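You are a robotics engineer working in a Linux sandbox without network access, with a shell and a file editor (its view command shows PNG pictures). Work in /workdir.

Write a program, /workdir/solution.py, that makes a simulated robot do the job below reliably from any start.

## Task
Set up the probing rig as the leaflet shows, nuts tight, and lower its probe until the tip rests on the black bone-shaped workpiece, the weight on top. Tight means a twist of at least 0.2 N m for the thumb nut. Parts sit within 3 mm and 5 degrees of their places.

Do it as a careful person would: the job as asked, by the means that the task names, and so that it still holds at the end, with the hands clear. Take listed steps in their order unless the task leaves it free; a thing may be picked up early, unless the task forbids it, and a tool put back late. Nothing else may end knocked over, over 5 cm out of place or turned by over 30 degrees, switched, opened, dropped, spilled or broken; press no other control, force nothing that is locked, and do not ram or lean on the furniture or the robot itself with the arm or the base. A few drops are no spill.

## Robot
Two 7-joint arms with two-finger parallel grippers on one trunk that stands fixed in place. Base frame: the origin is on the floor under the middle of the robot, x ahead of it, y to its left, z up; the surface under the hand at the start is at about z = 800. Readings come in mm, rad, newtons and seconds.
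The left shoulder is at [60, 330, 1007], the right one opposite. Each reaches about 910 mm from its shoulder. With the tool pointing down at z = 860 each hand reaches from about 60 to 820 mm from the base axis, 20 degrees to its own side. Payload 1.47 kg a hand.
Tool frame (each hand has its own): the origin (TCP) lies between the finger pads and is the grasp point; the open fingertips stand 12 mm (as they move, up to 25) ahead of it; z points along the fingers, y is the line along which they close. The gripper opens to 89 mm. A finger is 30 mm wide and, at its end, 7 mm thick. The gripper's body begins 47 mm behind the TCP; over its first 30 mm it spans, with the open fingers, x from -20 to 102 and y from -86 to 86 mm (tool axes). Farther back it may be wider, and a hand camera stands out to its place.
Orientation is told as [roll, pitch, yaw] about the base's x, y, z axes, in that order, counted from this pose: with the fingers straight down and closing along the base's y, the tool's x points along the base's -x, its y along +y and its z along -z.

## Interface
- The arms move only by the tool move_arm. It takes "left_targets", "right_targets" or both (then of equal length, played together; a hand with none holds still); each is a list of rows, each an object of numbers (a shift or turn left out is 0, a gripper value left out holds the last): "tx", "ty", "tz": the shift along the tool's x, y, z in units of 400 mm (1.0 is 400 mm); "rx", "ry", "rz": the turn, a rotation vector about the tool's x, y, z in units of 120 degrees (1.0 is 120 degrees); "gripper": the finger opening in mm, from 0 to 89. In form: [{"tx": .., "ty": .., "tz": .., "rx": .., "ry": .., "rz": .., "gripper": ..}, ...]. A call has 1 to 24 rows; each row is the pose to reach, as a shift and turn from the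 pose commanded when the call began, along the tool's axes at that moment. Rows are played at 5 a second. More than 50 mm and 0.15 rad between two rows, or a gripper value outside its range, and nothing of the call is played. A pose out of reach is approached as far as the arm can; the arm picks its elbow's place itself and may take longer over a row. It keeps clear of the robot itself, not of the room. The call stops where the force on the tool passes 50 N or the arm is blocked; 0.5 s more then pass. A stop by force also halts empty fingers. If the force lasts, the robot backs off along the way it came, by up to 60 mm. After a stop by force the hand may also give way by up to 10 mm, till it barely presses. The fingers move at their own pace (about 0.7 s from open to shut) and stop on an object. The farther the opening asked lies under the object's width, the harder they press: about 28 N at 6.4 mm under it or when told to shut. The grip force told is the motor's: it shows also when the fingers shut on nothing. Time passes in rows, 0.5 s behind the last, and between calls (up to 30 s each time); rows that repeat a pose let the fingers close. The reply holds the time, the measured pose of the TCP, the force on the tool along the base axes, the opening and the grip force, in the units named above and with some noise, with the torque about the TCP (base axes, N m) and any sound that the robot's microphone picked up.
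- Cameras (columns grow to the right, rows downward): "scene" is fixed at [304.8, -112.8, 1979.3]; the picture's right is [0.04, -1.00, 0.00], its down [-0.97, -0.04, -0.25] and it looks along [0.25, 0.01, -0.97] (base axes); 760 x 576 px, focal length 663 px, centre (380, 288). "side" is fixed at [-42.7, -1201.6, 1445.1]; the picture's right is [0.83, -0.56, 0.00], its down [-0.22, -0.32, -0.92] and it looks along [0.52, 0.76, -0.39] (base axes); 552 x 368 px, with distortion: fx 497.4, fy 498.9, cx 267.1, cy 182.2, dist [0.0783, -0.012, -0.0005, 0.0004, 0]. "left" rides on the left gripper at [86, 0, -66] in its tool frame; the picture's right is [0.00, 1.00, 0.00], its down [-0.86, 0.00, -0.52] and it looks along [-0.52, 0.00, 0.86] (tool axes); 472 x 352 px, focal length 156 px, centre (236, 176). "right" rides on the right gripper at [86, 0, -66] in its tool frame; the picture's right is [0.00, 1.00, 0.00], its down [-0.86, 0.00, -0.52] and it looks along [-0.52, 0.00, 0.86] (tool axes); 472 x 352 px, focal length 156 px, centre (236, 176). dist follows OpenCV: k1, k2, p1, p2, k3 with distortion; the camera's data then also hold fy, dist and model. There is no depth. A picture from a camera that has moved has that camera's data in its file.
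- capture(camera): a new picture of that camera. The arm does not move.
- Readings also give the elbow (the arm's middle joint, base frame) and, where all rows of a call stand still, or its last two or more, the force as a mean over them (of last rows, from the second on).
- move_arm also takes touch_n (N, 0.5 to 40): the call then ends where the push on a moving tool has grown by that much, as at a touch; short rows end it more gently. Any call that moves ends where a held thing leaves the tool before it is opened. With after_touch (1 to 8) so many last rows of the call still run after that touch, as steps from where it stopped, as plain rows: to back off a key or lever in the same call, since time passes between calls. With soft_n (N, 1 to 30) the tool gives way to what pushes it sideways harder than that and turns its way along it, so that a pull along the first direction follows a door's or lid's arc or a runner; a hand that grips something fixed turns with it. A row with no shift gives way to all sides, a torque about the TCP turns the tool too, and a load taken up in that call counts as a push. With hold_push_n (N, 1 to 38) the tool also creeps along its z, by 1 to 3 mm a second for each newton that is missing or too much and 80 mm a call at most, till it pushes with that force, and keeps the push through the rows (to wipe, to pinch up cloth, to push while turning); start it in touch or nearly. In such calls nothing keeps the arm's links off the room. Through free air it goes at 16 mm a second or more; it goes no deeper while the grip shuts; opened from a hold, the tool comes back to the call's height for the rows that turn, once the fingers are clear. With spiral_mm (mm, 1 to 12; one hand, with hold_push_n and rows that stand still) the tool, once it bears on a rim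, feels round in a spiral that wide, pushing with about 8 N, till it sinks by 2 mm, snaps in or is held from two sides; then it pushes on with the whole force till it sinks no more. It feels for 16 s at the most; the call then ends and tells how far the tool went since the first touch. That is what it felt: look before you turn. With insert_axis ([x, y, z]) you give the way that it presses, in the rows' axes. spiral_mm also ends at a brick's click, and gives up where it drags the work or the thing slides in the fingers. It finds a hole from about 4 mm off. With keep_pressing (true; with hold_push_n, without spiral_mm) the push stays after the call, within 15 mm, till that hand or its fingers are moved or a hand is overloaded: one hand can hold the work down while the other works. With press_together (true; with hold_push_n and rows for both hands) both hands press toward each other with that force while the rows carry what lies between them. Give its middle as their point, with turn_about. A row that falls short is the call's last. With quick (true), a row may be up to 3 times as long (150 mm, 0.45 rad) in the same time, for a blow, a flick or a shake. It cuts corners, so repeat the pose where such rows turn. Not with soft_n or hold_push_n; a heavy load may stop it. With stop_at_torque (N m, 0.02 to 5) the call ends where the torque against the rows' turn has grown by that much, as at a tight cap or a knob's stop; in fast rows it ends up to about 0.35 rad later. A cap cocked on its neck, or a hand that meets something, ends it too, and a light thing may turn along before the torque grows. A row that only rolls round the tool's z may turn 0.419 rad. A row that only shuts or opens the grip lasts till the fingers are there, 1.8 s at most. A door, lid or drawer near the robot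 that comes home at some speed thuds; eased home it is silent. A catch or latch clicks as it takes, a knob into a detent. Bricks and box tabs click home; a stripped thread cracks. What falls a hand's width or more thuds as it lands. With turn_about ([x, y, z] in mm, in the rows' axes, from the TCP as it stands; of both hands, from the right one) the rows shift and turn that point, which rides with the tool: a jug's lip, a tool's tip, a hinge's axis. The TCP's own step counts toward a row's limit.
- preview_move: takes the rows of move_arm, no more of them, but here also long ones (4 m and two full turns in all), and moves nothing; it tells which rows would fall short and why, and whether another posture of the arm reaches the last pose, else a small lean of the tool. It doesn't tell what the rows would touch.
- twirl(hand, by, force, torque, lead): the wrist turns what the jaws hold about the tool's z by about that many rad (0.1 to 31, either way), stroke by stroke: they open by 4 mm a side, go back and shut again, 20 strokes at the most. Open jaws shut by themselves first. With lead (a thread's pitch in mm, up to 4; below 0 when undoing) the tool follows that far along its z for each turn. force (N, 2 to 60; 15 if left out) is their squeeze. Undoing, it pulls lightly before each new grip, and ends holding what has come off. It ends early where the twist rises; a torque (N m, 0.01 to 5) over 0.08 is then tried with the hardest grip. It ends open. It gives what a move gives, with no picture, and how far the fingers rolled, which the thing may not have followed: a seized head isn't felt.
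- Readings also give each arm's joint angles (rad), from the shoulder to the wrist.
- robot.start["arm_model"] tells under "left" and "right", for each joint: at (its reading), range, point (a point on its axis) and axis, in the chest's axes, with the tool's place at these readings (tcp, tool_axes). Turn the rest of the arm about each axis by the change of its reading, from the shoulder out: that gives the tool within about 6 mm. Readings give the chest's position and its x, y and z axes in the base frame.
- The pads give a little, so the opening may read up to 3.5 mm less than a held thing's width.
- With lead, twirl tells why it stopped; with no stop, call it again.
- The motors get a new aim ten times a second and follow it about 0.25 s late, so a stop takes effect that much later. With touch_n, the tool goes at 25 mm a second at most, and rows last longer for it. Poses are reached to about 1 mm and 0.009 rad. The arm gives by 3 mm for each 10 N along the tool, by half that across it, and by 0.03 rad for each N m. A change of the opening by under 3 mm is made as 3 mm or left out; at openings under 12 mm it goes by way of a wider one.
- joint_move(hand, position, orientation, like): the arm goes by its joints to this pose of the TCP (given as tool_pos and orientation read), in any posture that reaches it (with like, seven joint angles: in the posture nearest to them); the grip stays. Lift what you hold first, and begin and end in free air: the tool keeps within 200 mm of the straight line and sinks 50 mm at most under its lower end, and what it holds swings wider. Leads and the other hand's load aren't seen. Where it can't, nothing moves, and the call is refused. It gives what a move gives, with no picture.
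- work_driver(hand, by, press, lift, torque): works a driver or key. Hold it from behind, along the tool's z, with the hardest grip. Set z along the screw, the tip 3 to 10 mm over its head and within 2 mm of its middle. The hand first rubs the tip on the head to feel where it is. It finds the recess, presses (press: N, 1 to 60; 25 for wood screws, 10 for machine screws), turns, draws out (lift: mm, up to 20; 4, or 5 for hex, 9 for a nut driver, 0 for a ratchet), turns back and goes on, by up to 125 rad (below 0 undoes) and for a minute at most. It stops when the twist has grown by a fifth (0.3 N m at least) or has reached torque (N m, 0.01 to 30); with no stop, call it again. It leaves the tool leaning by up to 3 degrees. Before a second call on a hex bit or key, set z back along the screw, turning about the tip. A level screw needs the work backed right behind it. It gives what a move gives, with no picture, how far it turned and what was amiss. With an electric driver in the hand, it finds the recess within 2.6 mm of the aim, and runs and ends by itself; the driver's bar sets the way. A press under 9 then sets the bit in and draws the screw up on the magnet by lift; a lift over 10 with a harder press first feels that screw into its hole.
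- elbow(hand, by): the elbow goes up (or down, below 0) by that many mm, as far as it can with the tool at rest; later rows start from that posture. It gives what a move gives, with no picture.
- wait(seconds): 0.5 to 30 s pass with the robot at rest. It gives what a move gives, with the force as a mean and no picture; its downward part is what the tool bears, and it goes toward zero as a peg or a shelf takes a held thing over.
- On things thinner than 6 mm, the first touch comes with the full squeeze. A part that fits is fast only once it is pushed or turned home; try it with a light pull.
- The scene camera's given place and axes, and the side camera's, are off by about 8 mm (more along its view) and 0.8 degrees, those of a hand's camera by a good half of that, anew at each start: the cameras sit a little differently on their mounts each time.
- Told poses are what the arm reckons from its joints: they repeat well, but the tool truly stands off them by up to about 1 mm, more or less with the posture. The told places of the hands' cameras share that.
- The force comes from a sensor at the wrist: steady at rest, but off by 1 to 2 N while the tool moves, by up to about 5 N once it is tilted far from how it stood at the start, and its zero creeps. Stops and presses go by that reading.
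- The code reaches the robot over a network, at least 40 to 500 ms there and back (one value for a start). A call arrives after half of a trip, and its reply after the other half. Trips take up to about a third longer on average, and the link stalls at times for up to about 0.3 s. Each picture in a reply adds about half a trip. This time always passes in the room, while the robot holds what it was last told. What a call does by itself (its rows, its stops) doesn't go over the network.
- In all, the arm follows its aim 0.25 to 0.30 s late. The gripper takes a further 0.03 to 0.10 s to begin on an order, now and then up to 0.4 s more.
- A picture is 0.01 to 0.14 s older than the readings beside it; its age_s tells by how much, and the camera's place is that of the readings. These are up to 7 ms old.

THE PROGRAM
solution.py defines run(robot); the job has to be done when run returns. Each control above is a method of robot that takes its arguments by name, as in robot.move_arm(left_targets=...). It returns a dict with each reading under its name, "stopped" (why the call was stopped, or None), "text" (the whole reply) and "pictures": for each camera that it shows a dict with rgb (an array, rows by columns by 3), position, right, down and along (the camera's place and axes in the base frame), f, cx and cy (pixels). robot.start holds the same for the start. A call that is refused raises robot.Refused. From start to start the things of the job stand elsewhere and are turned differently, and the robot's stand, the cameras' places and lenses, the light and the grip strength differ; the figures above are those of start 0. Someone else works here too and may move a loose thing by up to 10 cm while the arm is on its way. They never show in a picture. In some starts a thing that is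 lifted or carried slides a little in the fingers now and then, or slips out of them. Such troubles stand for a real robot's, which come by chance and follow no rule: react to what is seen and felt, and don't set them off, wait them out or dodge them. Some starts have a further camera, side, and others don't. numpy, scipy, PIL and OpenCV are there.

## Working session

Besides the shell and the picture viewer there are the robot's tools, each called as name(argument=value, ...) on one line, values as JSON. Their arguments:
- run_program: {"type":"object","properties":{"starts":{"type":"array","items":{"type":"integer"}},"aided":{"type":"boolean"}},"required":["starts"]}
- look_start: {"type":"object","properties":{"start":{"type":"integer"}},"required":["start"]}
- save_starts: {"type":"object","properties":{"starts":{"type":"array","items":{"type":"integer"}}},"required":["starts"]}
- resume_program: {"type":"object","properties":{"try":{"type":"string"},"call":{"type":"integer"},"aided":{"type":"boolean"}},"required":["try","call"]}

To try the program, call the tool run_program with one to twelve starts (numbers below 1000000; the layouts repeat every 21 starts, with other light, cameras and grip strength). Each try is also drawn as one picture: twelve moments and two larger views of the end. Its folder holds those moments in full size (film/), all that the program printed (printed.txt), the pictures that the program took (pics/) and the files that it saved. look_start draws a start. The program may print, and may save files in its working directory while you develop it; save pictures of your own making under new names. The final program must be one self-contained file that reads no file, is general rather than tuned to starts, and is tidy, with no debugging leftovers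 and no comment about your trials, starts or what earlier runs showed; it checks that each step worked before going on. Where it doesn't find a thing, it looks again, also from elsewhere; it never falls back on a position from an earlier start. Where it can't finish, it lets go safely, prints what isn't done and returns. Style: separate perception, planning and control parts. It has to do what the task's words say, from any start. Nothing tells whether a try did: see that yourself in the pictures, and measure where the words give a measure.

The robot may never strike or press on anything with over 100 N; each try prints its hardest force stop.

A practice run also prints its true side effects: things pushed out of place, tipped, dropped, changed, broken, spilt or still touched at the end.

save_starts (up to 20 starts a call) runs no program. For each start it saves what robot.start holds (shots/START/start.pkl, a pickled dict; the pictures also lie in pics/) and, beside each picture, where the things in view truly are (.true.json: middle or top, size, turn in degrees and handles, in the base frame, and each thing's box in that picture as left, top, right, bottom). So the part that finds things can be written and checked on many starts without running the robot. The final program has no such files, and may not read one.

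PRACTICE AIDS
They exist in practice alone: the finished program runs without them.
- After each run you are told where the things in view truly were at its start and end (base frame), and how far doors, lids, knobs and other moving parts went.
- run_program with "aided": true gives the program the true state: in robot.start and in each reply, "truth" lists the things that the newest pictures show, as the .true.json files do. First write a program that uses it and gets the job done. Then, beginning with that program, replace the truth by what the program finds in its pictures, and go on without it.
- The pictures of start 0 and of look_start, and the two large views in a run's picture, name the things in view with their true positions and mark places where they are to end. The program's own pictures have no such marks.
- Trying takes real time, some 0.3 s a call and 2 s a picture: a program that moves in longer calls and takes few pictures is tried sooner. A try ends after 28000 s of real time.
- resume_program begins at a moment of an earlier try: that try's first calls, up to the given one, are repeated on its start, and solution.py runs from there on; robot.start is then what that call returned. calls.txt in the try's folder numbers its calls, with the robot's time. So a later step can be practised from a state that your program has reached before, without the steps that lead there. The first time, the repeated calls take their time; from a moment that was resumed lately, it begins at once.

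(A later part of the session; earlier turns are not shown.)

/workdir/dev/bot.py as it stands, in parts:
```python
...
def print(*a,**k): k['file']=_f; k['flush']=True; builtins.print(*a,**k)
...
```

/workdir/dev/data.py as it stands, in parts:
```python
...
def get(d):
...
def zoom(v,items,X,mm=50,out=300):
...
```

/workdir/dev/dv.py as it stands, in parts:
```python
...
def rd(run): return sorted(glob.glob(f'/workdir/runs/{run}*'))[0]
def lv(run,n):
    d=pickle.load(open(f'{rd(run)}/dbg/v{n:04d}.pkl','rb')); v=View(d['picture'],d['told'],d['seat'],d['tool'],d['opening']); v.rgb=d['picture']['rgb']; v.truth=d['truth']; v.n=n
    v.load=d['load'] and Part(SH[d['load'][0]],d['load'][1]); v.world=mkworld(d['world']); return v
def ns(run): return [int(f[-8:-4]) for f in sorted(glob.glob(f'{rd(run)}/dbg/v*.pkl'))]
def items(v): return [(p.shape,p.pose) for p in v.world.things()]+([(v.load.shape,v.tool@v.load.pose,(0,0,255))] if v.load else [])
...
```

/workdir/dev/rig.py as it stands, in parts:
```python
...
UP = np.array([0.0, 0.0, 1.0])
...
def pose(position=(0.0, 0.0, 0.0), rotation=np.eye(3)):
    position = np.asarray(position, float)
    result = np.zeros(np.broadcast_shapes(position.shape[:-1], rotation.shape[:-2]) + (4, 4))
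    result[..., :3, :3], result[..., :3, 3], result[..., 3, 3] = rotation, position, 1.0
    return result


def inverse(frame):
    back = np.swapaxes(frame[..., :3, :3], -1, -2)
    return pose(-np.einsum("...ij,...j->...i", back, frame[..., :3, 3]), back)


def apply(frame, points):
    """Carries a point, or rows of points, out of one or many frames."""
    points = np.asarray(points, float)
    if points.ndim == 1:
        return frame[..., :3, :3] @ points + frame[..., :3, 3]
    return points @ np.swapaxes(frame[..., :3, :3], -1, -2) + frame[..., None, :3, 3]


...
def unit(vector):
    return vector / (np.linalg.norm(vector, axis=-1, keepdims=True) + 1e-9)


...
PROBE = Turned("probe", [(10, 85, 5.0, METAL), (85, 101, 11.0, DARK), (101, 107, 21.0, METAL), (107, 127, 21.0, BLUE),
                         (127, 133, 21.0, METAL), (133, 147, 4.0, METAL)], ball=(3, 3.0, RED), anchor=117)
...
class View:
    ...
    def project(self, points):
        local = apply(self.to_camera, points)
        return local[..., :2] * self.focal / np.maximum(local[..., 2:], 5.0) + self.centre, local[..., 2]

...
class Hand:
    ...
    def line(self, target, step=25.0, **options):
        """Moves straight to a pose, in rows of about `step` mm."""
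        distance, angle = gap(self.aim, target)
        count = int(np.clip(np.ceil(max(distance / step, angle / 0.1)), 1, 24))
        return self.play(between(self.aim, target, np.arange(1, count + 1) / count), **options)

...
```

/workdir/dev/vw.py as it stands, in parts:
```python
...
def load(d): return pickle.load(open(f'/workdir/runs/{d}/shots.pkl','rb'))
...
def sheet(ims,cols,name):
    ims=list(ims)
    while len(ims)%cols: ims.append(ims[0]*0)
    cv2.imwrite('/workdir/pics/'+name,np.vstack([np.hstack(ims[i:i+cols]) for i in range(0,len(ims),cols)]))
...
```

```bash
cd /workdir && python3 lg.py 019_start0 823 895 | cut -c1-220; python3 lg.py 019_start0 1185 1195 j | cut -c1-220
```

```text
##### runs/019_start0
823 fit _fit_base base p sup 0.81 seen 939 moved [-0.3 -0.2 -0] [-0 -0 -0] TRUTH [-0.1 -0.3] yaw 178.05/178.0
823 fit fit_mounted guide sup 0.54 seen 227 moved [0 0.3 -1.4] [-10 10 -0] TRUTH [-0.8 0.1 -0.9] tilt 0.8/0
823 === STEP 15 probe
823 PLAN probe [662 -551 814] tilt 89 sup 0.44 R cost 1.7 grasp 0.16 lean -4>85 direct [551 -100 844] 0
824 r m 2 at [550.8 -100.3 978.1] err [-0.1 -0.2 0] [0 0 0] F [0.6 0.8 -0.4] w54.0 
827 fit follow_part probe sup 0.41 seen 429 moved [0.3 -0.4 0] [-4 1 -13] TRUTH [1.4 1.5 -7.6] tilt 89.1/90
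827 SETBACK the probe is not where it was
828 r m 5 t12.0 at [661.9 -553.3 923.6] err [-0 -0.1 0.4] [1 -0 3] F [0.1 0.6 -0.7] w54.0 
843 fit follow_part weight sup 0.59 seen 857 moved [-0.1 0.3 -0.5] [-0 -0 -0] TRUTH [-0.7 1.5 -2] tilt 0.0/0
843 REVIEW [662 -551 815] 150.0 5 views; new: prob [663 -552 821] t90 0.48 TRUTH [0.8 0.8 0.4] tilt 90.4/90; lacking []
843 PLAN probe [663 -552 821] tilt 90 sup 0.48 R cost 1.6 grasp 0.16 lean -15>75 direct [551 -100 844] 0
844 r m 2 at [664.9 -583.3 925.4] err [-0.1 -0.1 0.5] [1 -3 3] F [0.5 0.8 -0.6] w54.0 
848 fit follow_part probe sup 0.40 seen 442 moved [-0.1 1.1 -0.1] [-4 1 0] TRUTH [0.7 1.9 0.1] tilt 90.2/90
849 r m 8 t8.0 at [662 -554.8 873] err [-0 -0.6 -0.3] [2 -1 -1] F [0.1 0.1 -0.4] w54.0 
851 fit follow_part probe sup 0.53 seen 898 moved [0.7 2.4 -0.3] [-5 1 7] TRUTH [1 4.3 -0.4] tilt 89.9/90
852 r m 1 t8.0 at [662.3 -552.2 873.2] err [-0.4 -0.5 -0.1] [2 -3 3] F [0.8 0.7 -0.2] w54.0 
853 r m 20 t4.0 at [662.6 -552 835] err [-0.1 -0.3 -0.2] [3 -2 3] F [0.7 0.7 -0.3] w54.0 
854 r m 2 at [662.8 -552.1 835.4] err [0.1 -0.4 0.2] [2 -3 3] F [0.5 0.9 -0.2] w41.6 
855 r m 4 t12.0 at [662.3 -551.4 855.1] err [-0.4 0.3 -0.1] [2 -2 3] F [0.7 0.8 -2.5] w41.6 
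862 r m 5 t8.0 at [539.3 -106.4 1056.8] err [0.3 0.4 0.5] [-1 4 3] F [-0.3 0.3 -2] w41.6 
864 load TRUTH [-0.8 0.4 -4] tilt 0.2/0
864 fit _fit_base base p sup 0.55 seen 74 moved [-0.4 1.1 -0] [0 0 -1] TRUTH [-0.4 0.8] yaw 178.01/178.0
864 fit fit_mounted guide sup 0.49 seen 103 moved [0.2 -0.1 -0] [0 0 -0] TRUTH [-1 1 -0.9] tilt 0.8/0
865 r m 2 t8.0 at [539.1 -105.5 1048.7] err [0.1 0.2 0.1] [-0 4 4] F [-0.3 0.3 -2] w41.6 
866 r m 22 t4.0 at [539.4 -105.8 1005.1] err [0.4 -0.1 0.2] [-2 3 3] F [-0.4 -0.4 -1.7] w41.6 
867 r m 22 t4.0 at [539.5 -105.9 961.5] err [0.5 -0.2 0.4] [-0 3 4] F [-0.4 0.3 -1.7] w41.6 
868 r m 2 at [539 -106.1 961.5] err [0 -0.4 0.4] [-0 3 4] F [-0.2 0.3 -0.1] w52.8 
869 r m 11 t8.0 at [539 -105.9 1014.2] err [0 -0.2 0.4] [-1 3 5] F [-0.4 0.2 -0.1] w52.8 
872 r m 7 t12.0 at [539.2 -105.7 1048.6] err [0.2 0 -0.2] [-0 2 2] F [-0.5 0.2 -0.2] w52.8 
874 fit _fit_base base p sup 0.58 seen 271 moved [-1.9 -0 -0] [-0 0 -8] TRUTH [-2.3 0.9] yaw 177.54/178.0
874 fit fit_mounted probe sup 0.22 seen 610 moved [0.6 -1.8 -0.1] [2 -2 0] TRUTH [-2.5 0.7 13.4] tilt 0.2/2
874 SETBACK the probe is not seen in its place
893 fit _fit_base base p sup 0.74 seen 2376 moved [2.3 -0.8 -0] [-0 -0 8] TRUTH [-0.1 -0.1] yaw 178.01/178.0
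893 fit fit_mounted probe sup 0.10 seen 2486 moved [0 0.1 0.2] [1 -1 -0] TRUTH [-1.5 -2.5 14.7] tilt 0.1/21
893 REVIEW [549 -99 833] 150.0 5 views; new: lacking ['prob']
893 NOTE sweep
##### runs/019_start0
1186 r joint at [386.9 -151.8 941.9] err [0.4 0.3 0.6] [-1 1 -0] F [0.1 0.6 -0.5] w51.6 
1187 r joint at [363.8 -54 939.1] err [-0.1 -0.1 -0.2] [-3 1 2] F [0.1 0.2 -0.1] w51.6 
1190 r joint at [447.6 -58.6 981.3] err [0.4 -0.1 0.1] [0 2 3] F [0 0.3 0] w51.6 
1191 r joint at [529.6 -83.2 1018.4] err [0.5 0.3 0] [-4 2 2] F [0.3 0.3 -0.4] w51.6 
1192 r joint at [530.7 -83.2 1000.4] err [1.6 0.3 32] [-4 1 -0] F [0.1 0.4 0.2] w51.6 STOP the force on the tool passed its limit at 50 N (the readings are from after the stop) 
1192 SETBACK the arm was stopped on its way
1193 r joint at [538.8 -59.8 983] err [9.8 -4.1 17.7] [-13 -42 -5] F [11.6 -5.1 20.9] w55.5 
1194 r joint at [528.4 -28.5 933.8] err [0.6 0.1 0.1] [5 3 4] F [-0.2 0.6 0] w52.8 
```

```bash
cd /workdir && python3 lg.py 019_start0 538 636 | cut -c1-200 | grep -v "m 2 at" 
```

```text
##### runs/019_start0
540 r m 5 t8.0 at [651.5 -103.1 966.3] err [-0 0.3 0.3] [0 -2 -5] F [-0.4 0.2 -1.3] w26.8 
542 load 
542 fit _fit_base base p sup 0.60 seen 902 moved [-1.6 0.2 -0] [-0 -0 -2] TRUTH [-1.6 0.3] yaw 177.88/178.0
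543 r m 2 t8.0 at [650.1 -103.4 958.9] err [0.1 -0.1 0.6] [1 -4 -3] F [0 0.4 -1.1] w26.8 
544 r m 11 t4.0 at [650.9 -103 943.2] err [0.9 0.3 6.9] [2 -9 -3] F [2.6 1 -2.1] w26.8 STOP touch 
545 r m 2 hold_push_n=10.0 spiral_mm=4.0 insert_axis=[-0 0 1] at [652.2 -103 939.6] err [1.3 0 -3.6] [-7 20 7] F [0.3 0 -0.6] w26.8 Tz-0.01 j0.1 STOP it sank and bears again, or is held from two sides
546 r m 1 at [652.4 -102.7 943] err [0.2 0.3 -0.6] [2 -1 -0] F [0.8 1.3 -1] w26.8 
547 r m 3 t4.0 at [652.3 -103 939.6] err [-0.1 -0.3 2.6] [-1 2 0] F [0.3 0.3 -0.9] w26.8 STOP touch 
548 r m 2 t4.0 at [652.3 -103 939.6] err [0 0 3.3] [0 0 0] F [0.7 0.4 -0.6] w26.8 STOP touch 
549 r m 9 stop_at_torque=0.12 at [652 -103.2 939.1] err [-0.3 -0.2 -0] [-4 5 -0] F [-2.6 -0.8 -0.1] w26.8 Tz0.01 j2.5 
551 r m 4 t8.0 at [652.1 -103.1 955.6] err [-0.2 -0.1 0.3] [4 -4 -0] F [0.8 0 -0.6] w38.0 
554 r m 7 t12.0 at [652.3 -103.1 990.2] err [0 -0.1 -0.1] [4 -4 -0] F [0.1 0.5 -0.8] w38.0 
556 fit _fit_base base p sup 0.68 seen 1172 moved [1.7 -0.5 -0] [0 -0 -0] TRUTH [0.1 -0.2] yaw 177.87/178.0
556 fit fit_mounted thumb sup 0.71 seen 289 moved [-0.1 0.3 -0.9] [-31 11 -0] 
561 fit _fit_base base p sup 0.56 seen 438 moved [-1.4 0.1 -0] [-0 -0 1] TRUTH [-1.4 -0.1] yaw 177.92/178.0
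562 r m 5 t8.0 at [649.7 -103.4 957.6] err [-0.4 0.3 0.6] [-5 2 -0] F [0.3 0.2 -0.8] w38.0 
563 r m 5 t8.0 at [649.8 -103.5 931.8] err [-0.3 0.2 -0.2] [-5 4 -0] F [0.3 0.4 -0.8] w38.0 
564 r m 7 at [650.3 -103.7 932.9] err [0.2 0 -0.1] [-0 0 5] F [0.1 0.7 -1.6] w38.0 
566 r m 18 stop_at_torque=0.12 at [650.7 -104.3 931.9] err [0.6 -0.6 -0.1] [-0 -5 -4] F [2.5 0.4 -0.9] w26.8 Tz0.02 j2.5 
568 r m 13 at [650.3 -104.2 933] err [0.2 -0.5 -0] [-0 0 -1] F [0.4 -0.1 -0.7] w37.6 
570 r m 18 stop_at_torque=0.12 at [650.8 -104.1 932.2] err [0.7 -0.4 0.2] [-3 0 -5] F [3.8 1.5 -1] w26.8 Tz0.02 j2.6 
572 r m 13 at [650 -103.9 933.8] err [-0.1 -0.2 0.8] [3 -3 3] F [0.7 0.9 -0.6] w37.6 
574 r m 18 stop_at_torque=0.12 at [650.7 -103.9 932.4] err [0.6 -0.2 0.4] [-3 0 -5] F [4.5 0.3 -0.8] w26.8 Tz0.01 j2.6 
576 r m 13 at [650.3 -103.7 933.2] err [0.2 0 0.2] [-1 -2 3] F [-0.1 0.5 -1] w38.0 
578 r m 18 stop_at_torque=0.12 at [650.7 -103.8 932.1] err [0.6 -0.1 0.1] [2 -5 -3] F [2.9 1.7 -1.1] w26.8 Tz0.01 j2.6 
580 r m 13 at [650.3 -104.5 933] err [0.2 -0.8 -0] [-2 3 5] F [0.3 0.2 -1.8] w37.6 
582 r m 18 stop_at_torque=0.12 at [650.8 -104.2 932.6] err [0.7 -0.5 0.6] [-1 -4 -5] F [3.3 0.6 -1] w26.8 Tz0.02 j2.6 
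584 r m 14 at [650 -103.8 933.4] err [-0.1 -0.1 0.4] [1 -3 5] F [0.1 0.3 -1.3] w38.0 
586 r m 18 stop_at_torque=0.12 at [650.8 -104 932.5] err [0.7 -0.3 0.5] [1 -4 -4] F [3.4 0.7 -0.7] w26.8 Tz0.01 j2.6 
588 r m 13 at [650.4 -103.8 933.3] err [0.3 -0.1 0.3] [-0 -4 1] F [0.7 0.4 -1] w38.0 
590 r m 18 stop_at_torque=0.12 at [651.6 -103.1 932.6] err [1.5 0.6 0.6] [-0 -8 997] F [-0.3 2.5 -1.1] w26.8 Tz-0.08 j1.7 STOP the torque grew by the amount asked 
592 r m 6 t8.0 at [651.4 -104.6 962.7] err [-0.2 -1.5 0.1] [0 0 0] F [0.3 0.4 -1.1] w38.0 
594 REFUSED marm row 1 steps farther than a row can; nothing moved
611 fit _fit_base base p sup 0.78 seen 2251 moved [1 0.5 -0] [-0 -0 1] TRUTH [-0.4 0.3] yaw 177.98/178.0
611 fit follow_part thumb sup 0.61 seen 441 moved [0.7 0.7 -0.1] [0 -0 0] 
611 REVIEW [651 -104 833] 150.0 5 views; new: lacking []
616 fit _fit_base base p sup 0.57 seen 437 moved [-1.3 -0.1 -0] [-0 -0 -0] TRUTH [-1.7 0.2] yaw 177.97/178.0
617 r m 5 t8.0 at [649.5 -103.5 957.9] err [-0.4 -0.2 0.9] [1 2 0] F [0.4 0.6 -1.1] w38.0 
618 r m 5 t8.0 at [649.8 -103.1 932.3] err [-0.1 0.2 0.3] [1 4 0] F [0.4 0.4 -0.9] w38.0 
619 r m 7 at [650.4 -102.7 933.8] err [0.5 0.6 0.8] [-0 -2 7] F [0.4 0.7 -0.8] w38.0 
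621 r m 18 stop_at_torque=0.12 at [650.2 -102.7 933.6] err [0.3 0.6 1.6] [1 -2 -1149] F [-0.7 1.3 -0.8] w26.8 Tz-0.04 j-2.4 STOP the torque grew by the amount asked 
623 r m 6 t8.0 at [650.3 -102.7 964.1] err [0.1 0 0.5] [0 0 0] F [0.7 0.7 -0.9] w38.0 
625 r m 6 at [650 -103.4 952.8] err [0.1 -0.1 0.5] [2 -2 3] F [0.8 0.4 -1.4] w0.0 
627 r m 7 t4.0 at [650.3 -103.3 942.6] err [0.4 -0 4.3] [2 -1 7] F [0 0.6 -0.4] w0.0 STOP touch 
628 r m 10 hold_push_n=38.0 at [650.1 -103.3 942.5] err [-0.2 0 -0.1] [-0 -9 -1] F [-16.5 -6.5 39.3] w0.0 Tz-0.03 j-0.1 
629 r m 2 hold_push_n=38.0 at [650.8 -104 942.6] err [3.1 0.3 0] [2 -13 3] F [-7.6 -4.2 35.4] w0.0 Tz0.18 j-0.0 
630 r m 2 hold_push_n=38.0 at [651.1 -105.5 942.6] err [1.5 -0.8 0] [-1 -10 1] F [-4.5 -3.6 37.4] w0.0 Tz0.22 j0.1 
631 r m 2 hold_push_n=38.0 at [651.8 -106.4 942.7] err [3 -1.1 0.1] [0 -7 3] F [-2.9 -4.2 37.7] w0.0 Tz0.19 j0.2 
632 r m 2 hold_push_n=38.0 at [651.8 -107.9 942.7] err [0.5 -0.8 0] [3 -9 -5] F [-1 -4.2 37.5] w0.0 Tz0.26 j0.3 
633 r m 2 hold_push_n=38.0 at [651.8 -108.8 942.5] err [0.8 -1 -0.2] [8 -9 -2] F [-1.7 -4.9 36.9] w0.0 Tz0.26 j0.4 
634 r m 6 at [648.8 -108.8 942.6] err [-2.2 -1 -26.1] [-0 3 -16] F [5.4 -0.9 5.6] w0.0 
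634 NOTE twist 0.26
635 r m 4 t12.0 at [645.8 -107.3 955.3] err [-3 1.5 -7.3] [-4 15 6] F [0.6 0.4 -1.2] w0.0 
636 r m 2 t12.0 at [648.7 -108.3 962.9] err [-0.1 0.5 0.3] [-3 1 -3] F [0.3 0.5 -1.1] w0.0 
636 === STEP 13 thumb nut
636 PLAN thumb nut [546 -194 809] tilt 0 sup 0.54 R cost 1.2 grasp 0.75 lean 0>0 direct [450 -96 902] 0
```

```bash
cd /workdir/dev && ls ../runs/019_start0/dbg | grep -E "v08[5-9]" | tr '\n' ' '; python3 dv.py 019_start0 f 864 871 874 886
```

```text
v0851.pkl v0861.pkl v0864.pkl v0871.pkl v0874.pkl v0879.pkl v0882.pkl v0885.pkl v0889.pkl v0893.pkl v0897.pkl Traceback (most recent call last):
  File "/workdir/dev/dv.py", line 19, in <module>
    v=lv(run,n)
  File "/workdir/dev/dv.py", line 12, in lv
    d=pickle.load(open(f'{rd(run)}/dbg/v{n:04d}.pkl','rb')); v=View(d['picture'],d['told'],d['seat'],d['tool'],d['opening']); v.rgb=d['picture']['rgb']; v.truth=d['truth']; v.n=n
                  ~~~~^^^^^^^^^^^^^^^^^^^^^^^^^^^^^^^^^^^^
FileNotFoundError: [Errno 2] No such file or directory: '/workdir/runs/019_start0/dbg/v0886.pkl'
```

View /workdir/pics/a.png

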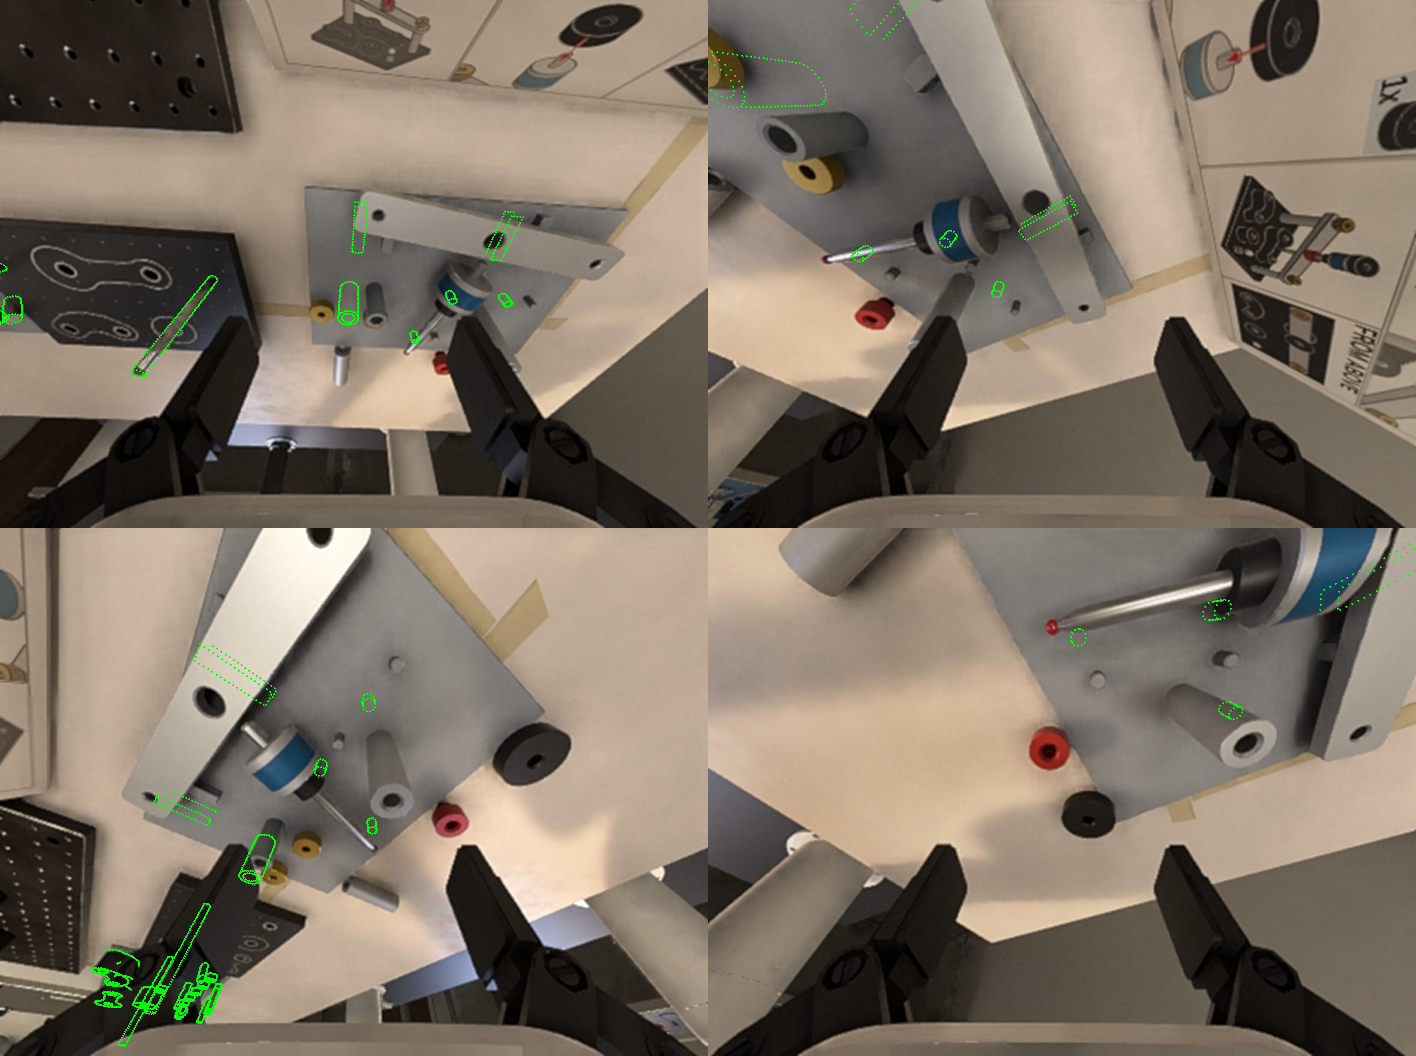

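```bash
cd /workdir/dev && python3 dv.py 019_start0 f 864 871 874 885
```

```text
(no output)
```

View /workdir/pics/a.png

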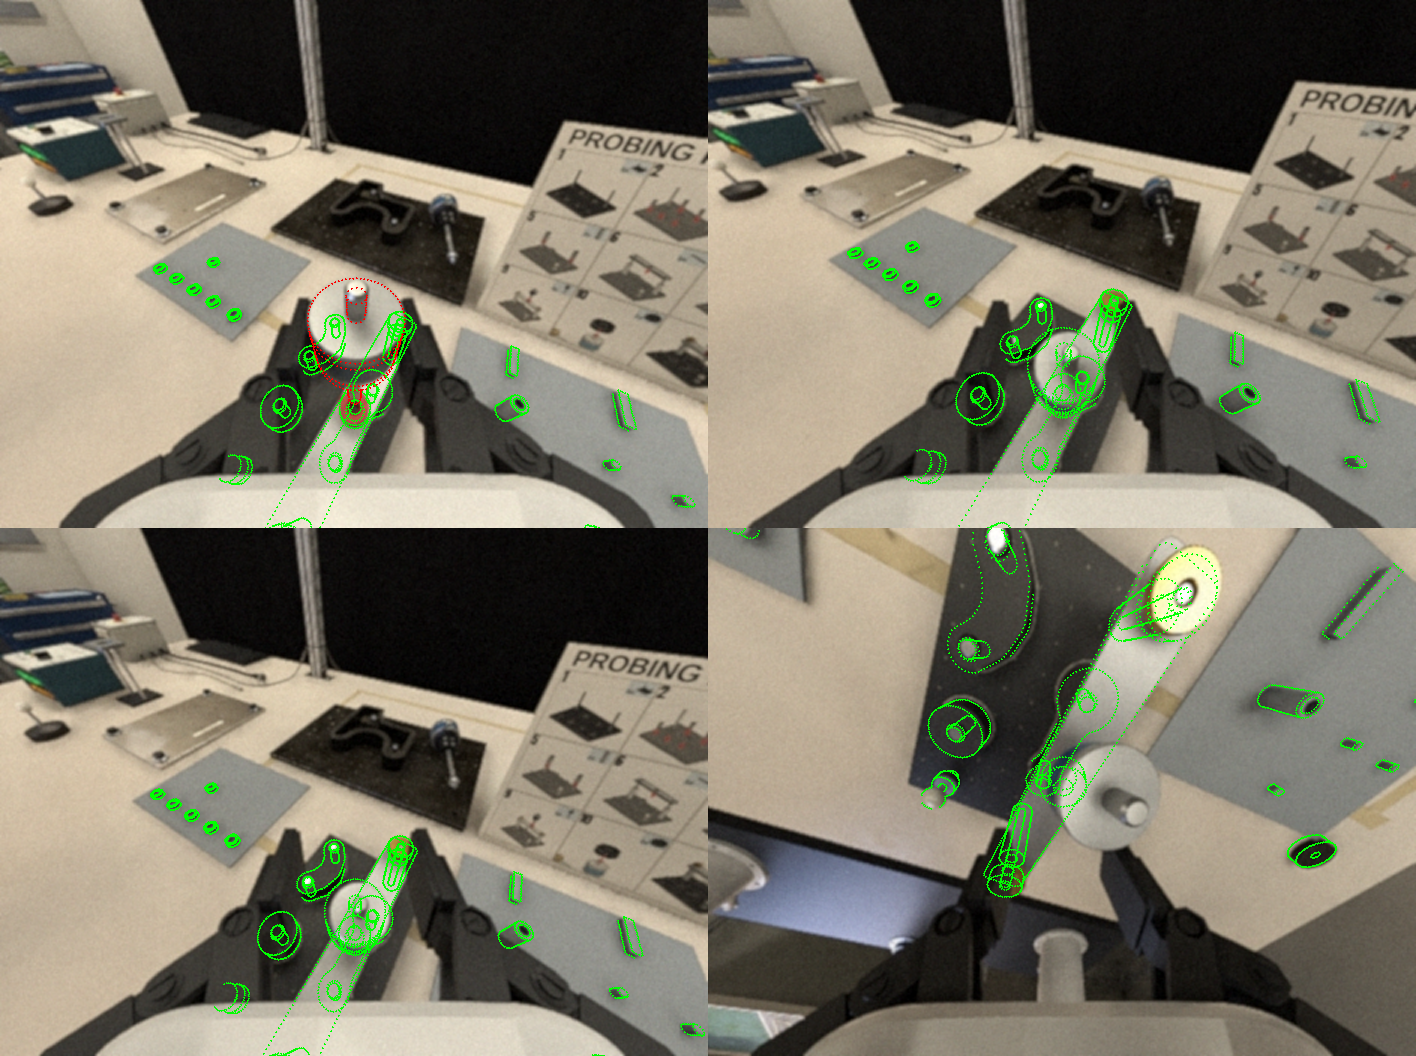

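```bash
cd /workdir/dev && python3 - <<'EOF'
from dv import *
for n in (851,861,864,871,874,879,882,885,889,893,897):
    d=pickle.load(open(f'{rd("019_start0")}/dbg/v{n:04d}.pkl','rb'))
    print(n,[ {k:v for k,v in t.items() if k not in('box','name')} for t in d['truth'] if 'plunger' in t['name'] or 'bush' in t['name']])
EOF
grep -n "probe\|weight" ../runs/010_start0/log.txt | tail -20 | cut -c1-200;  grep -n "probe\|weight" ../runs/010_start3/log.txt | tail -12 | cut -c1-200
```

```text
851 [{'centre': [552.0, -100.0, 903.0], 'size': [28.0, 28.0, 25.0], 'yaw': 67.0, 'tilt': 0, 'foot_top_z': [891.0, 916.0]}, {'centre': [670.0, -510.0, 821.0], 'size': [42.0, 42.0, 147.0], 'yaw': -10.0, 'tilt': 90, 'foot_top_z': [800.0, 842.0]}]
861 [{'centre': [552.0, -100.0, 903.0], 'size': [28.0, 28.0, 25.0], 'yaw': 67.0, 'tilt': 0, 'foot_top_z': [891.0, 916.0]}, {'centre': [551.0, -100.0, 1039.0], 'size': [42.0, 42.0, 147.0], 'yaw': 120.0, 'tilt': 0, 'foot_top_z': [965.0, 1112.0]}]
864 [{'centre': [552.0, -100.0, 903.0], 'size': [28.0, 28.0, 25.0], 'yaw': 67.0, 'tilt': 0, 'foot_top_z': [891.0, 916.0]}, {'centre': [552.0, -100.0, 1014.0], 'size': [42.0, 42.0, 147.0], 'yaw': 119.0, 'tilt': 0, 'foot_top_z': [941.0, 1088.0]}]
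871 [{'centre': [552.0, -101.0, 904.0], 'size': [28.0, 28.0, 25.0], 'yaw': 65.0, 'tilt': 1, 'foot_top_z': [891.0, 917.0]}, {'centre': [552.0, -101.0, 917.0], 'size': [42.0, 42.0, 147.0], 'yaw': 119.0, 'tilt': 2, 'foot_top_z': [843.0, 992.0]}]
874 [{'centre': [552.0, -101.0, 904.0], 'size': [28.0, 28.0, 25.0], 'yaw': 65.0, 'tilt': 1, 'foot_top_z': [891.0, 917.0]}, {'centre': [552.0, -101.0, 917.0], 'size': [42.0, 42.0, 147.0], 'yaw': 119.0, 'tilt': 2, 'foot_top_z': [843.0, 992.0]}]
879 [{'centre': [554.0, -102.0, 909.0], 'size': [28.0, 28.0, 25.0], 'yaw': 82.0, 'tilt': 22, 'foot_top_z': [890.0, 928.0]}, {'centre': [556.0, -103.0, 912.0], 'size': [42.0, 42.0, 147.0], 'yaw': 145.0, 'tilt': 22, 'foot_top_z': [835.0, 988.0]}]
882 [{'centre': [554.0, -102.0, 909.0], 'size': [28.0, 28.0, 25.0], 'yaw': 82.0, 'tilt': 22, 'foot_top_z': [890.0, 928.0]}, {'centre': [556.0, -103.0, 912.0], 'size': [42.0, 42.0, 147.0], 'yaw': 145.0, 'tilt': 22, 'foot_top_z': [835.0, 988.0]}]
885 [{'centre': [555.0, -101.0, 909.0], 'size': [28.0, 28.0, 25.0], 'yaw': 83.0, 'tilt': 23, 'foot_top_z': [892.0, 927.0]}, {'centre': [557.0, -101.0, 912.0], 'size': [42.0, 42.0, 147.0], 'yaw': 147.0, 'tilt': 22, 'foot_top_z': [834.0, 990.0]}]
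889 [{'centre': [555.0, -101.0, 909.0], 'size': [28.0, 28.0, 25.0], 'yaw': 84.0, 'tilt': 23, 'foot_top_z': [892.0, 927.0]}, {'centre': [557.0, -101.0, 912.0], 'size': [42.0, 42.0, 147.0], 'yaw': 148.0, 'tilt': 22, 'foot_top_z': [834.0, 991.0]}]
893 [{'centre': [553.0, -97.0, 908.0], 'size': [28.0, 28.0, 25.0], 'yaw': 88.0, 'tilt': 21, 'foot_top_z': [890.0, 927.0]}, {'centre': [553.0, -97.0, 909.0], 'size': [42.0, 42.0, 147.0], 'yaw': 152.0, 'tilt': 21, 'foot_top_z': [833.0, 985.0]}]
897 [{'centre': [553.0, -99.0, 907.0], 'size': [28.0, 28.0, 25.0], 'yaw': 84.0, 'tilt': 15, 'foot_top_z': [890.0, 924.0]}, {'centre': [554.0, -98.0, 908.0], 'size': [42.0, 42.0, 147.0], 'yaw': 143.0, 'tilt': 16, 'foot_top_z': [831.0, 985.0]}]
425:[385 731s c56]   fit gone probe sup 0.22 seen 114 moved [-0.  0.  0.] [ 0. -0.  0.] TRUTH [-0.9  1.7  2.8] tilt 92.8/90
569:[503 1099s c60] === STEP 15 probe
570:[503 1099s c60] PLAN probe [ 662. -551.  822.] tilt 93 sup 0.43 R cost 1.7 grasp 0.16 lean -3>90 direct
574:[507 1105s c60]   fit follow_part probe sup 0.35 seen 430 moved [-0.2 -0.4 -0.1] [-0. -0. 11.] TRUTH [-1.5  1.3  2.7] tilt 92.7/90
577:[510 1110s c60]   fit follow_part probe sup 0.35 seen 944 moved [ 0.4 -0.4 -0.1] [-2.  0. 10.] TRUTH [-1.6  0.9  2.6] tilt 92.7/90
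586:[519 1126s c60]   fit fit_load probe sup 0.44 seen 455 moved [ 0.6 -0.1 -0. ] [-15.  -7.  -0.] TRUTH [ 1.  -1.   0.3] tilt 5.5/3
593:[522 1133s c60] === STEP 16 weight
594:[522 1133s c61] PLAN weight [ 545. -485.  807.] tilt 0 sup 0.51 R cost 0.6 grasp 0.54 lean 0>0 direct
599:[527 1141s c61]   fit follow_part weight sup 0.51 seen 234 moved [ 0.  -0.9 -0.3] [ 0. -0.  0.] TRUTH [-0.2  0.8 -0.3] tilt 0.0/0
602:[530 1145s c61]   fit follow_part weight sup 0.63 seen 518 moved [-0.9 -0.7 -0.7] [ 0. -0.  0.] TRUTH [-1.1  0.1 -0.7] tilt 0.0/0
610:[538 1158s c61]   fit fit_load weight sup 0.44 seen 257 moved [-0.4 -0.1 -0.6] [ 8. -5.  0.] TRUTH [-1.6 -0.8 -1.2] tilt 0.4/0
612:[538 1158s c61]   fit fit_mounted probe sup 0.08 seen 222 moved [-0.   0.1 -0. ] [-2.  1. -0.] TRUTH [  8.6 -42.8  70.5] tilt 0.1/99
615:[541 1161s c61]   fit fit_load weight sup 0.41 seen 257 moved [-0.3 -0.2  0.2] [ 3. -4.  0.] TRUTH [-1.7 -0.9 -2.2] tilt 0.3/1
617:[541 1161s c61]   fit fit_mounted probe sup 0.11 seen 427 moved [-0.2 -0.   0.1] [ 7. -9.  0.] TRUTH [  8.5 -42.5  70.6] tilt 0.5/99
627:[550 1175s c62]   fit fit_mounted weight sup 0.09 seen 512 moved [ 0.3 -1.2  0.3] [-5.  2.  0.] TRUTH [ -0.9  -0.1 127.3] tilt 0.3/6
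605:[542 1142s c49]   fit fit_load probe sup 0.49 seen 485 moved [-0.7  0.1 -0.7] [9. 1. 0.] TRUTH [-0.8 -0.1 -3.6] tilt 0.3/1
610:[545 1146s c49]   fit fit_load probe sup 0.50 seen 486 moved [-0.3 -0.2 -0.2] [-0. -0. -0.] TRUTH [-0.6 -0.  -3.7] tilt 0.3/1
622:[555 1168s c49]   fit fit_mounted probe sup 0.13 seen 572 moved [0.4 0.  0.2] [ 4.  4. -0.] TRUTH [ 2.5  0.2 23.7] tilt 0.3/16
623:[555 1168s c49] === STEP 16 weight
624:[555 1168s c50] PLAN weight [ 498. -410.  812.] tilt 13 sup 0.68 R cost 0.8 grasp 0.54 lean 13>0 direct
628:[559 1174s c50]   fit follow_part weight sup 0.69 seen 212 moved [-0.2  0.2 -0.2] [-4. -5. -8.] TRUTH [-0.1 -0.1 -0.1] tilt 13.1/12
631:[562 1178s c50]   fit follow_part weight sup 0.75 seen 479 moved [-0.2  0.1 -0.5] [-3.  3. -5.] TRUTH [-0.3  0.  -0.3] tilt 12.9/12
638:[569 1191s c50]   fit fit_load weight sup 0.54 seen 263 moved [-0.3 -0.   0. ] [-6.  4. -0.] TRUTH [-0.6  0.3 -1.5] tilt 0.6/1
640:[569 1191s c50]   fit fit_mounted probe sup 0.14 seen 212 moved [ 0.3  0.  -0. ] [-3.  2.  0.] TRUTH [ 2.9  0.2 23.6] tilt 0.4/16
643:[572 1195s c50]   fit fit_load weight sup 0.57 seen 263 moved [-0.2 -0.2 -0.2] [-3.  2. -0.] TRUTH [-1.1 -0.2 -1.2] tilt 0.2/1
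645:[572 1195s c50]   fit fit_mounted probe sup 0.16 seen 429 moved [ 0.4 -0.1 -0. ] [ 4. -4. -0.] TRUTH [ 3.5  0.3 23.6] tilt 0.3/16
655:[581 1208s c50]   fit fit_mounted weight sup 0.14 seen 422 moved [-0.3  0.5  0.8] [ 3. -1.  0.] TRUTH [ -4.5 -87.5 177.8] tilt 0.2/0
```

View /workdir/runs/019_start0/film.png

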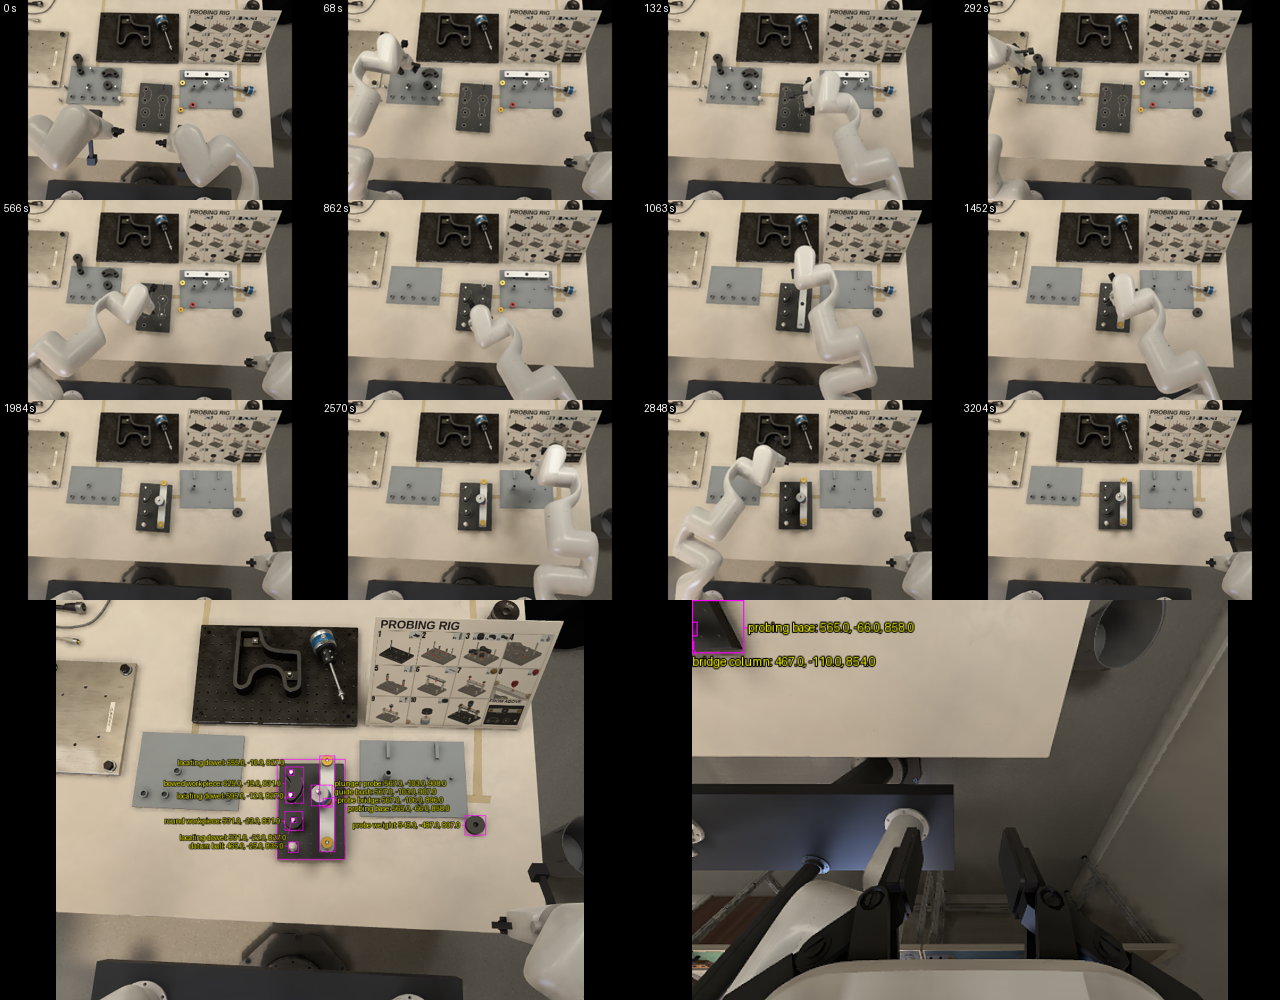

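```bash
cd /workdir && python3 lg.py 019_start0 874 880 j | cut -c1-200; sed -n 612,622p runs/010_start3/log.txt | cut -c1-200; cd dev; cat data.py | sed -n 1,80p | grep -n "def " ; python3 - <<'EOF'
from dv import *
run='019_start3'; ims=[]; c=[]
for n in ns(run):
    d=pickle.load(open(f'{rd(run)}/dbg/v{n:04d}.pkl','rb'))
    T=[t for t in d['truth'] if 'plunger' in t['name']]
    if not T or n>600: continue
    p=np.array(T[0]['centre']); cam=d['told']; l=apply(inverse(cam),p+[0,0,30])
    if l[2]>40 and abs(l[0]/l[2])<1.1 and abs(l[1]/l[2])<.7: c.append((np.linalg.norm(l),n,cam[2,3],T[0]))
c.sort(key=lambda x:x[0]); print([(round(a),n,round(z)) for a,n,z,_ in c[:12]], c[0][3])
for a,n,z,t in c[:6]:
    v=lv(run,n); P=pose(np.array(t['centre'])-[0,0,73.5]); ims.append(zoom(v,[(PROBE,P)],apply(P,[0,0,105.]),55,460))
sheet(ims,3,'a.png')
EOF
```

```text
##### runs/019_start0
874 fit _fit_base base p sup 0.58 seen 271 moved [-1.9 -0 -0] [-0 0 -8] TRUTH [-2.3 0.9] yaw 177.54/178.0
874 fit fit_mounted probe sup 0.22 seen 610 moved [0.6 -1.8 -0.1] [2 -2 0] TRUTH [-2.5 0.7 13.4] tilt 0.2/2
874 SETBACK the probe is not seen in its place
875 r joint at [623.7 -76.7 993.9] err [-0.1 0.1 -0.2] [1 2 0] F [-0.1 0.5 -0.3] w52.8 
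876 r joint at [548.4 -74.1 1021.8] err [-0.2 -0.6 -0.2] [1 -2 -3] F [1.1 0.6 -0.4] w52.8 
877 r joint at [548.6 -73.6 971.7] err [0 -0.1 -0.3] [-1 -0 -3] F [1.3 0.2 0] w52.8 
880 r joint at [509.3 -83.7 967.2] err [0.1 0.1 -0.5] [3 2 -1] F [0.6 0.7 -0.2] w52.8 
[545 1146s c49]   fit fit_mounted guide  sup 0.16 seen 153 moved [-0.1  0.  -0. ] [ 0. -0. -0.] TRUTH [-81.5 426.8  84.8] tilt 0.2/0
[546 1148s c49] r move_ 1 touch_n=8.0 at [ 545.7   53.1 1048.5] err [ 0.2  0.1 -0.3] [ 6. -0. -5.] F [ 0.8  0.5 -0.9] w41.6  
[547 1153s c49] r move_ 20 touch_n=4.0 at [ 545.6   53.  1010.5] err [0.1 0.  0.2] [ 6. -0. -5.] F [ 0.9  0.6 -0.5] w41.6  
[548 1158s c49] r move_ 20 touch_n=4.0 at [545.4  52.4 971. ] err [-0.1 -0.6 -0.8] [ 5.  1. -5.] F [ 1.2  0.3 -0.8] w41.6  
[549 1159s c49] r move_ 2 at [545.4  52.6 971.3] err [-0.1 -0.4 -0.5] [-3. -1. -4.] F [0.8 0.6 1. ] w53.1  
[550 1162s c49] r move_ 10 touch_n=8.0 at [ 545.2   53.  1019.6] err [-0.3  0.  -0.5] [-3. -1. -4.] F [1.  0.4 1. ] w53.1  
[551 1164s c49] r wait  at [ 545.2   53.  1019.8] err [-0.3  0.  -0.3] [-3. -1. -4.] F [1.1 0.3 1. ] w53.1  
[553 1166s c49] r move_ 8 touch_n=20.0 at [ 545.5   53.  1054.6] err [ 0.   0.  -0.5] [-3. -1. -4.] F [1.1 0.3 0.9] w53.1  
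[554 1168s c49] r wait  at [ 545.4   52.9 1054.5] err [-0.1 -0.1 -0.6] [-3. -1. -4.] F [1.1 0.2 1. ] w53.1  
[555 1168s c49]   fit follow_base base p sup 0.90 seen 745 moved [-0.2  0.2 -0. ] [0. 0. 1.] TRUTH [-0.3 -0.5] yaw 7.47/7.0
[555 1168s c49]   fit fit_mounted probe sup 0.13 seen 572 moved [0.4 0.  0.2] [ 4.  4. -0.] TRUTH [ 2.5  0.2 23.7] tilt 0.3/16
6:def get(d):
35:def draw(v,items,scale=2):
42:def zoom(v,items,X,mm=50,out=300):
52:def best(V,X,n):
57:def found(d): return [Part(SH[n],P) for n,P in pickle.load(open(f'/workdir/runs/{d}/found.pkl','rb'))]
[(90, 485, 998), (124, 482, 1033), (148, 132, 1053), (148, 135, 1057), (149, 129, 1057), (203, 83, 1081), (205, 98, 1001), (219, 87, 1081), (235, 452, 1003), (292, 553, 1034), (295, 568, 1041), (302, 550, 1058)] {'name': 'plunger probe', 'centre': [609.0, -216.0, 879.0], 'size': [42.0, 42.0, 147.0], 'yaw': -90.0, 'tilt': 1, 'foot_top_z': [805.0, 953.0]}
```

View /workdir/pics/a.png

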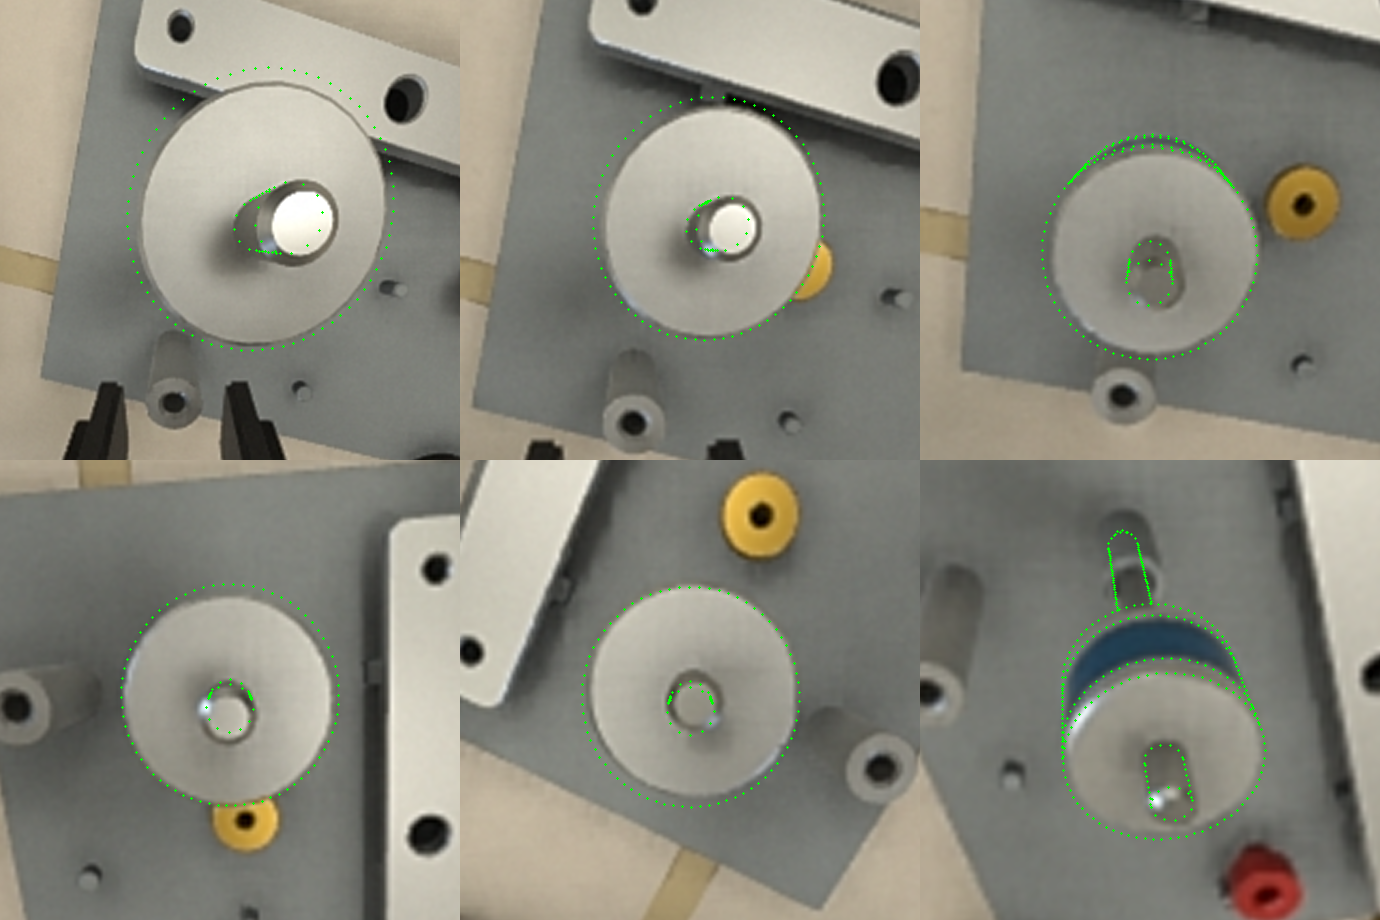

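```bash
cd /workdir/dev && python3 - <<'EOF'
from dv import *
out=[]
for run in ('019_start0','019_start2','019_start5','019_start4','019_start1'):
    c=[]
    for n in ns(run):
        d=pickle.load(open(f'{rd(run)}/dbg/v{n:04d}.pkl','rb'))
        P=[p for nm,p,*_ in (d['world'] or {}).get('loose',[]) if nm=='probe']
        if not P or abs(P[0][2,2])>.4: continue
        P=P[0]; cam=d['told']@d['seat']; L=apply(inverse(cam),apply(P,[[0,0,0],[0,0,147.]]))
        e=apply(inverse(P),cam[:3,3])
        if (L[:,2]>40).all() and (abs(L[:,0]/L[:,2])<1.4).all() and (L[:,1]/L[:,2]<.55).all() and (L[:,1]/L[:,2]>-1.1).all(): c.append((np.hypot(*e[:2])+2*abs(e[2]-115),n,P,e))
    c.sort(key=lambda x:x[0])
    for a,n,P,e in c[:2]:
        v=lv(run,n); s=unit(e*[1,1,0]); w=np.cross(UP,s)
        zz,ww=np.meshgrid(np.arange(-12,160,1/8),np.arange(-26,26,1/8)); X=apply(P,(zz[...,None]*UP+ww[...,None]*w).reshape(-1,3))
        px=v.project(X)[0].reshape(*zz.shape,2); im=cv2.remap(v.rgb,np.float32(px),None,cv2.INTER_CUBIC)[:, :, ::-1].copy()
        for z in range(-10,160,5): cv2.line(im,(int((z+12)*8),0),(int((z+12)*8),10 if z%10 else 25),(0,255,0)); 
        for z in range(0,160,10): cv2.putText(im,str(z),(int((z+12)*8)+2,24),0,.4,(0,255,0))
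        cv2.putText(im,f'{run} {n} eye r{np.hypot(*e[:2]):.0f} z{e[2]:.0f}',(5,400),0,.6,(0,0,255),2)
        for z in (0,6,14,85,101,107,127,133,147): cv2.line(im,(int((z+12)*8),200),(int((z+12)*8),216),(0,0,255))
        out.append((a,im))
out.sort(key=lambda x:x[0]); cv2.imwrite('/workdir/pics/a.png',np.vstack([im for a,im in out[:4]]))
EOF
```

```text
(no output)
```

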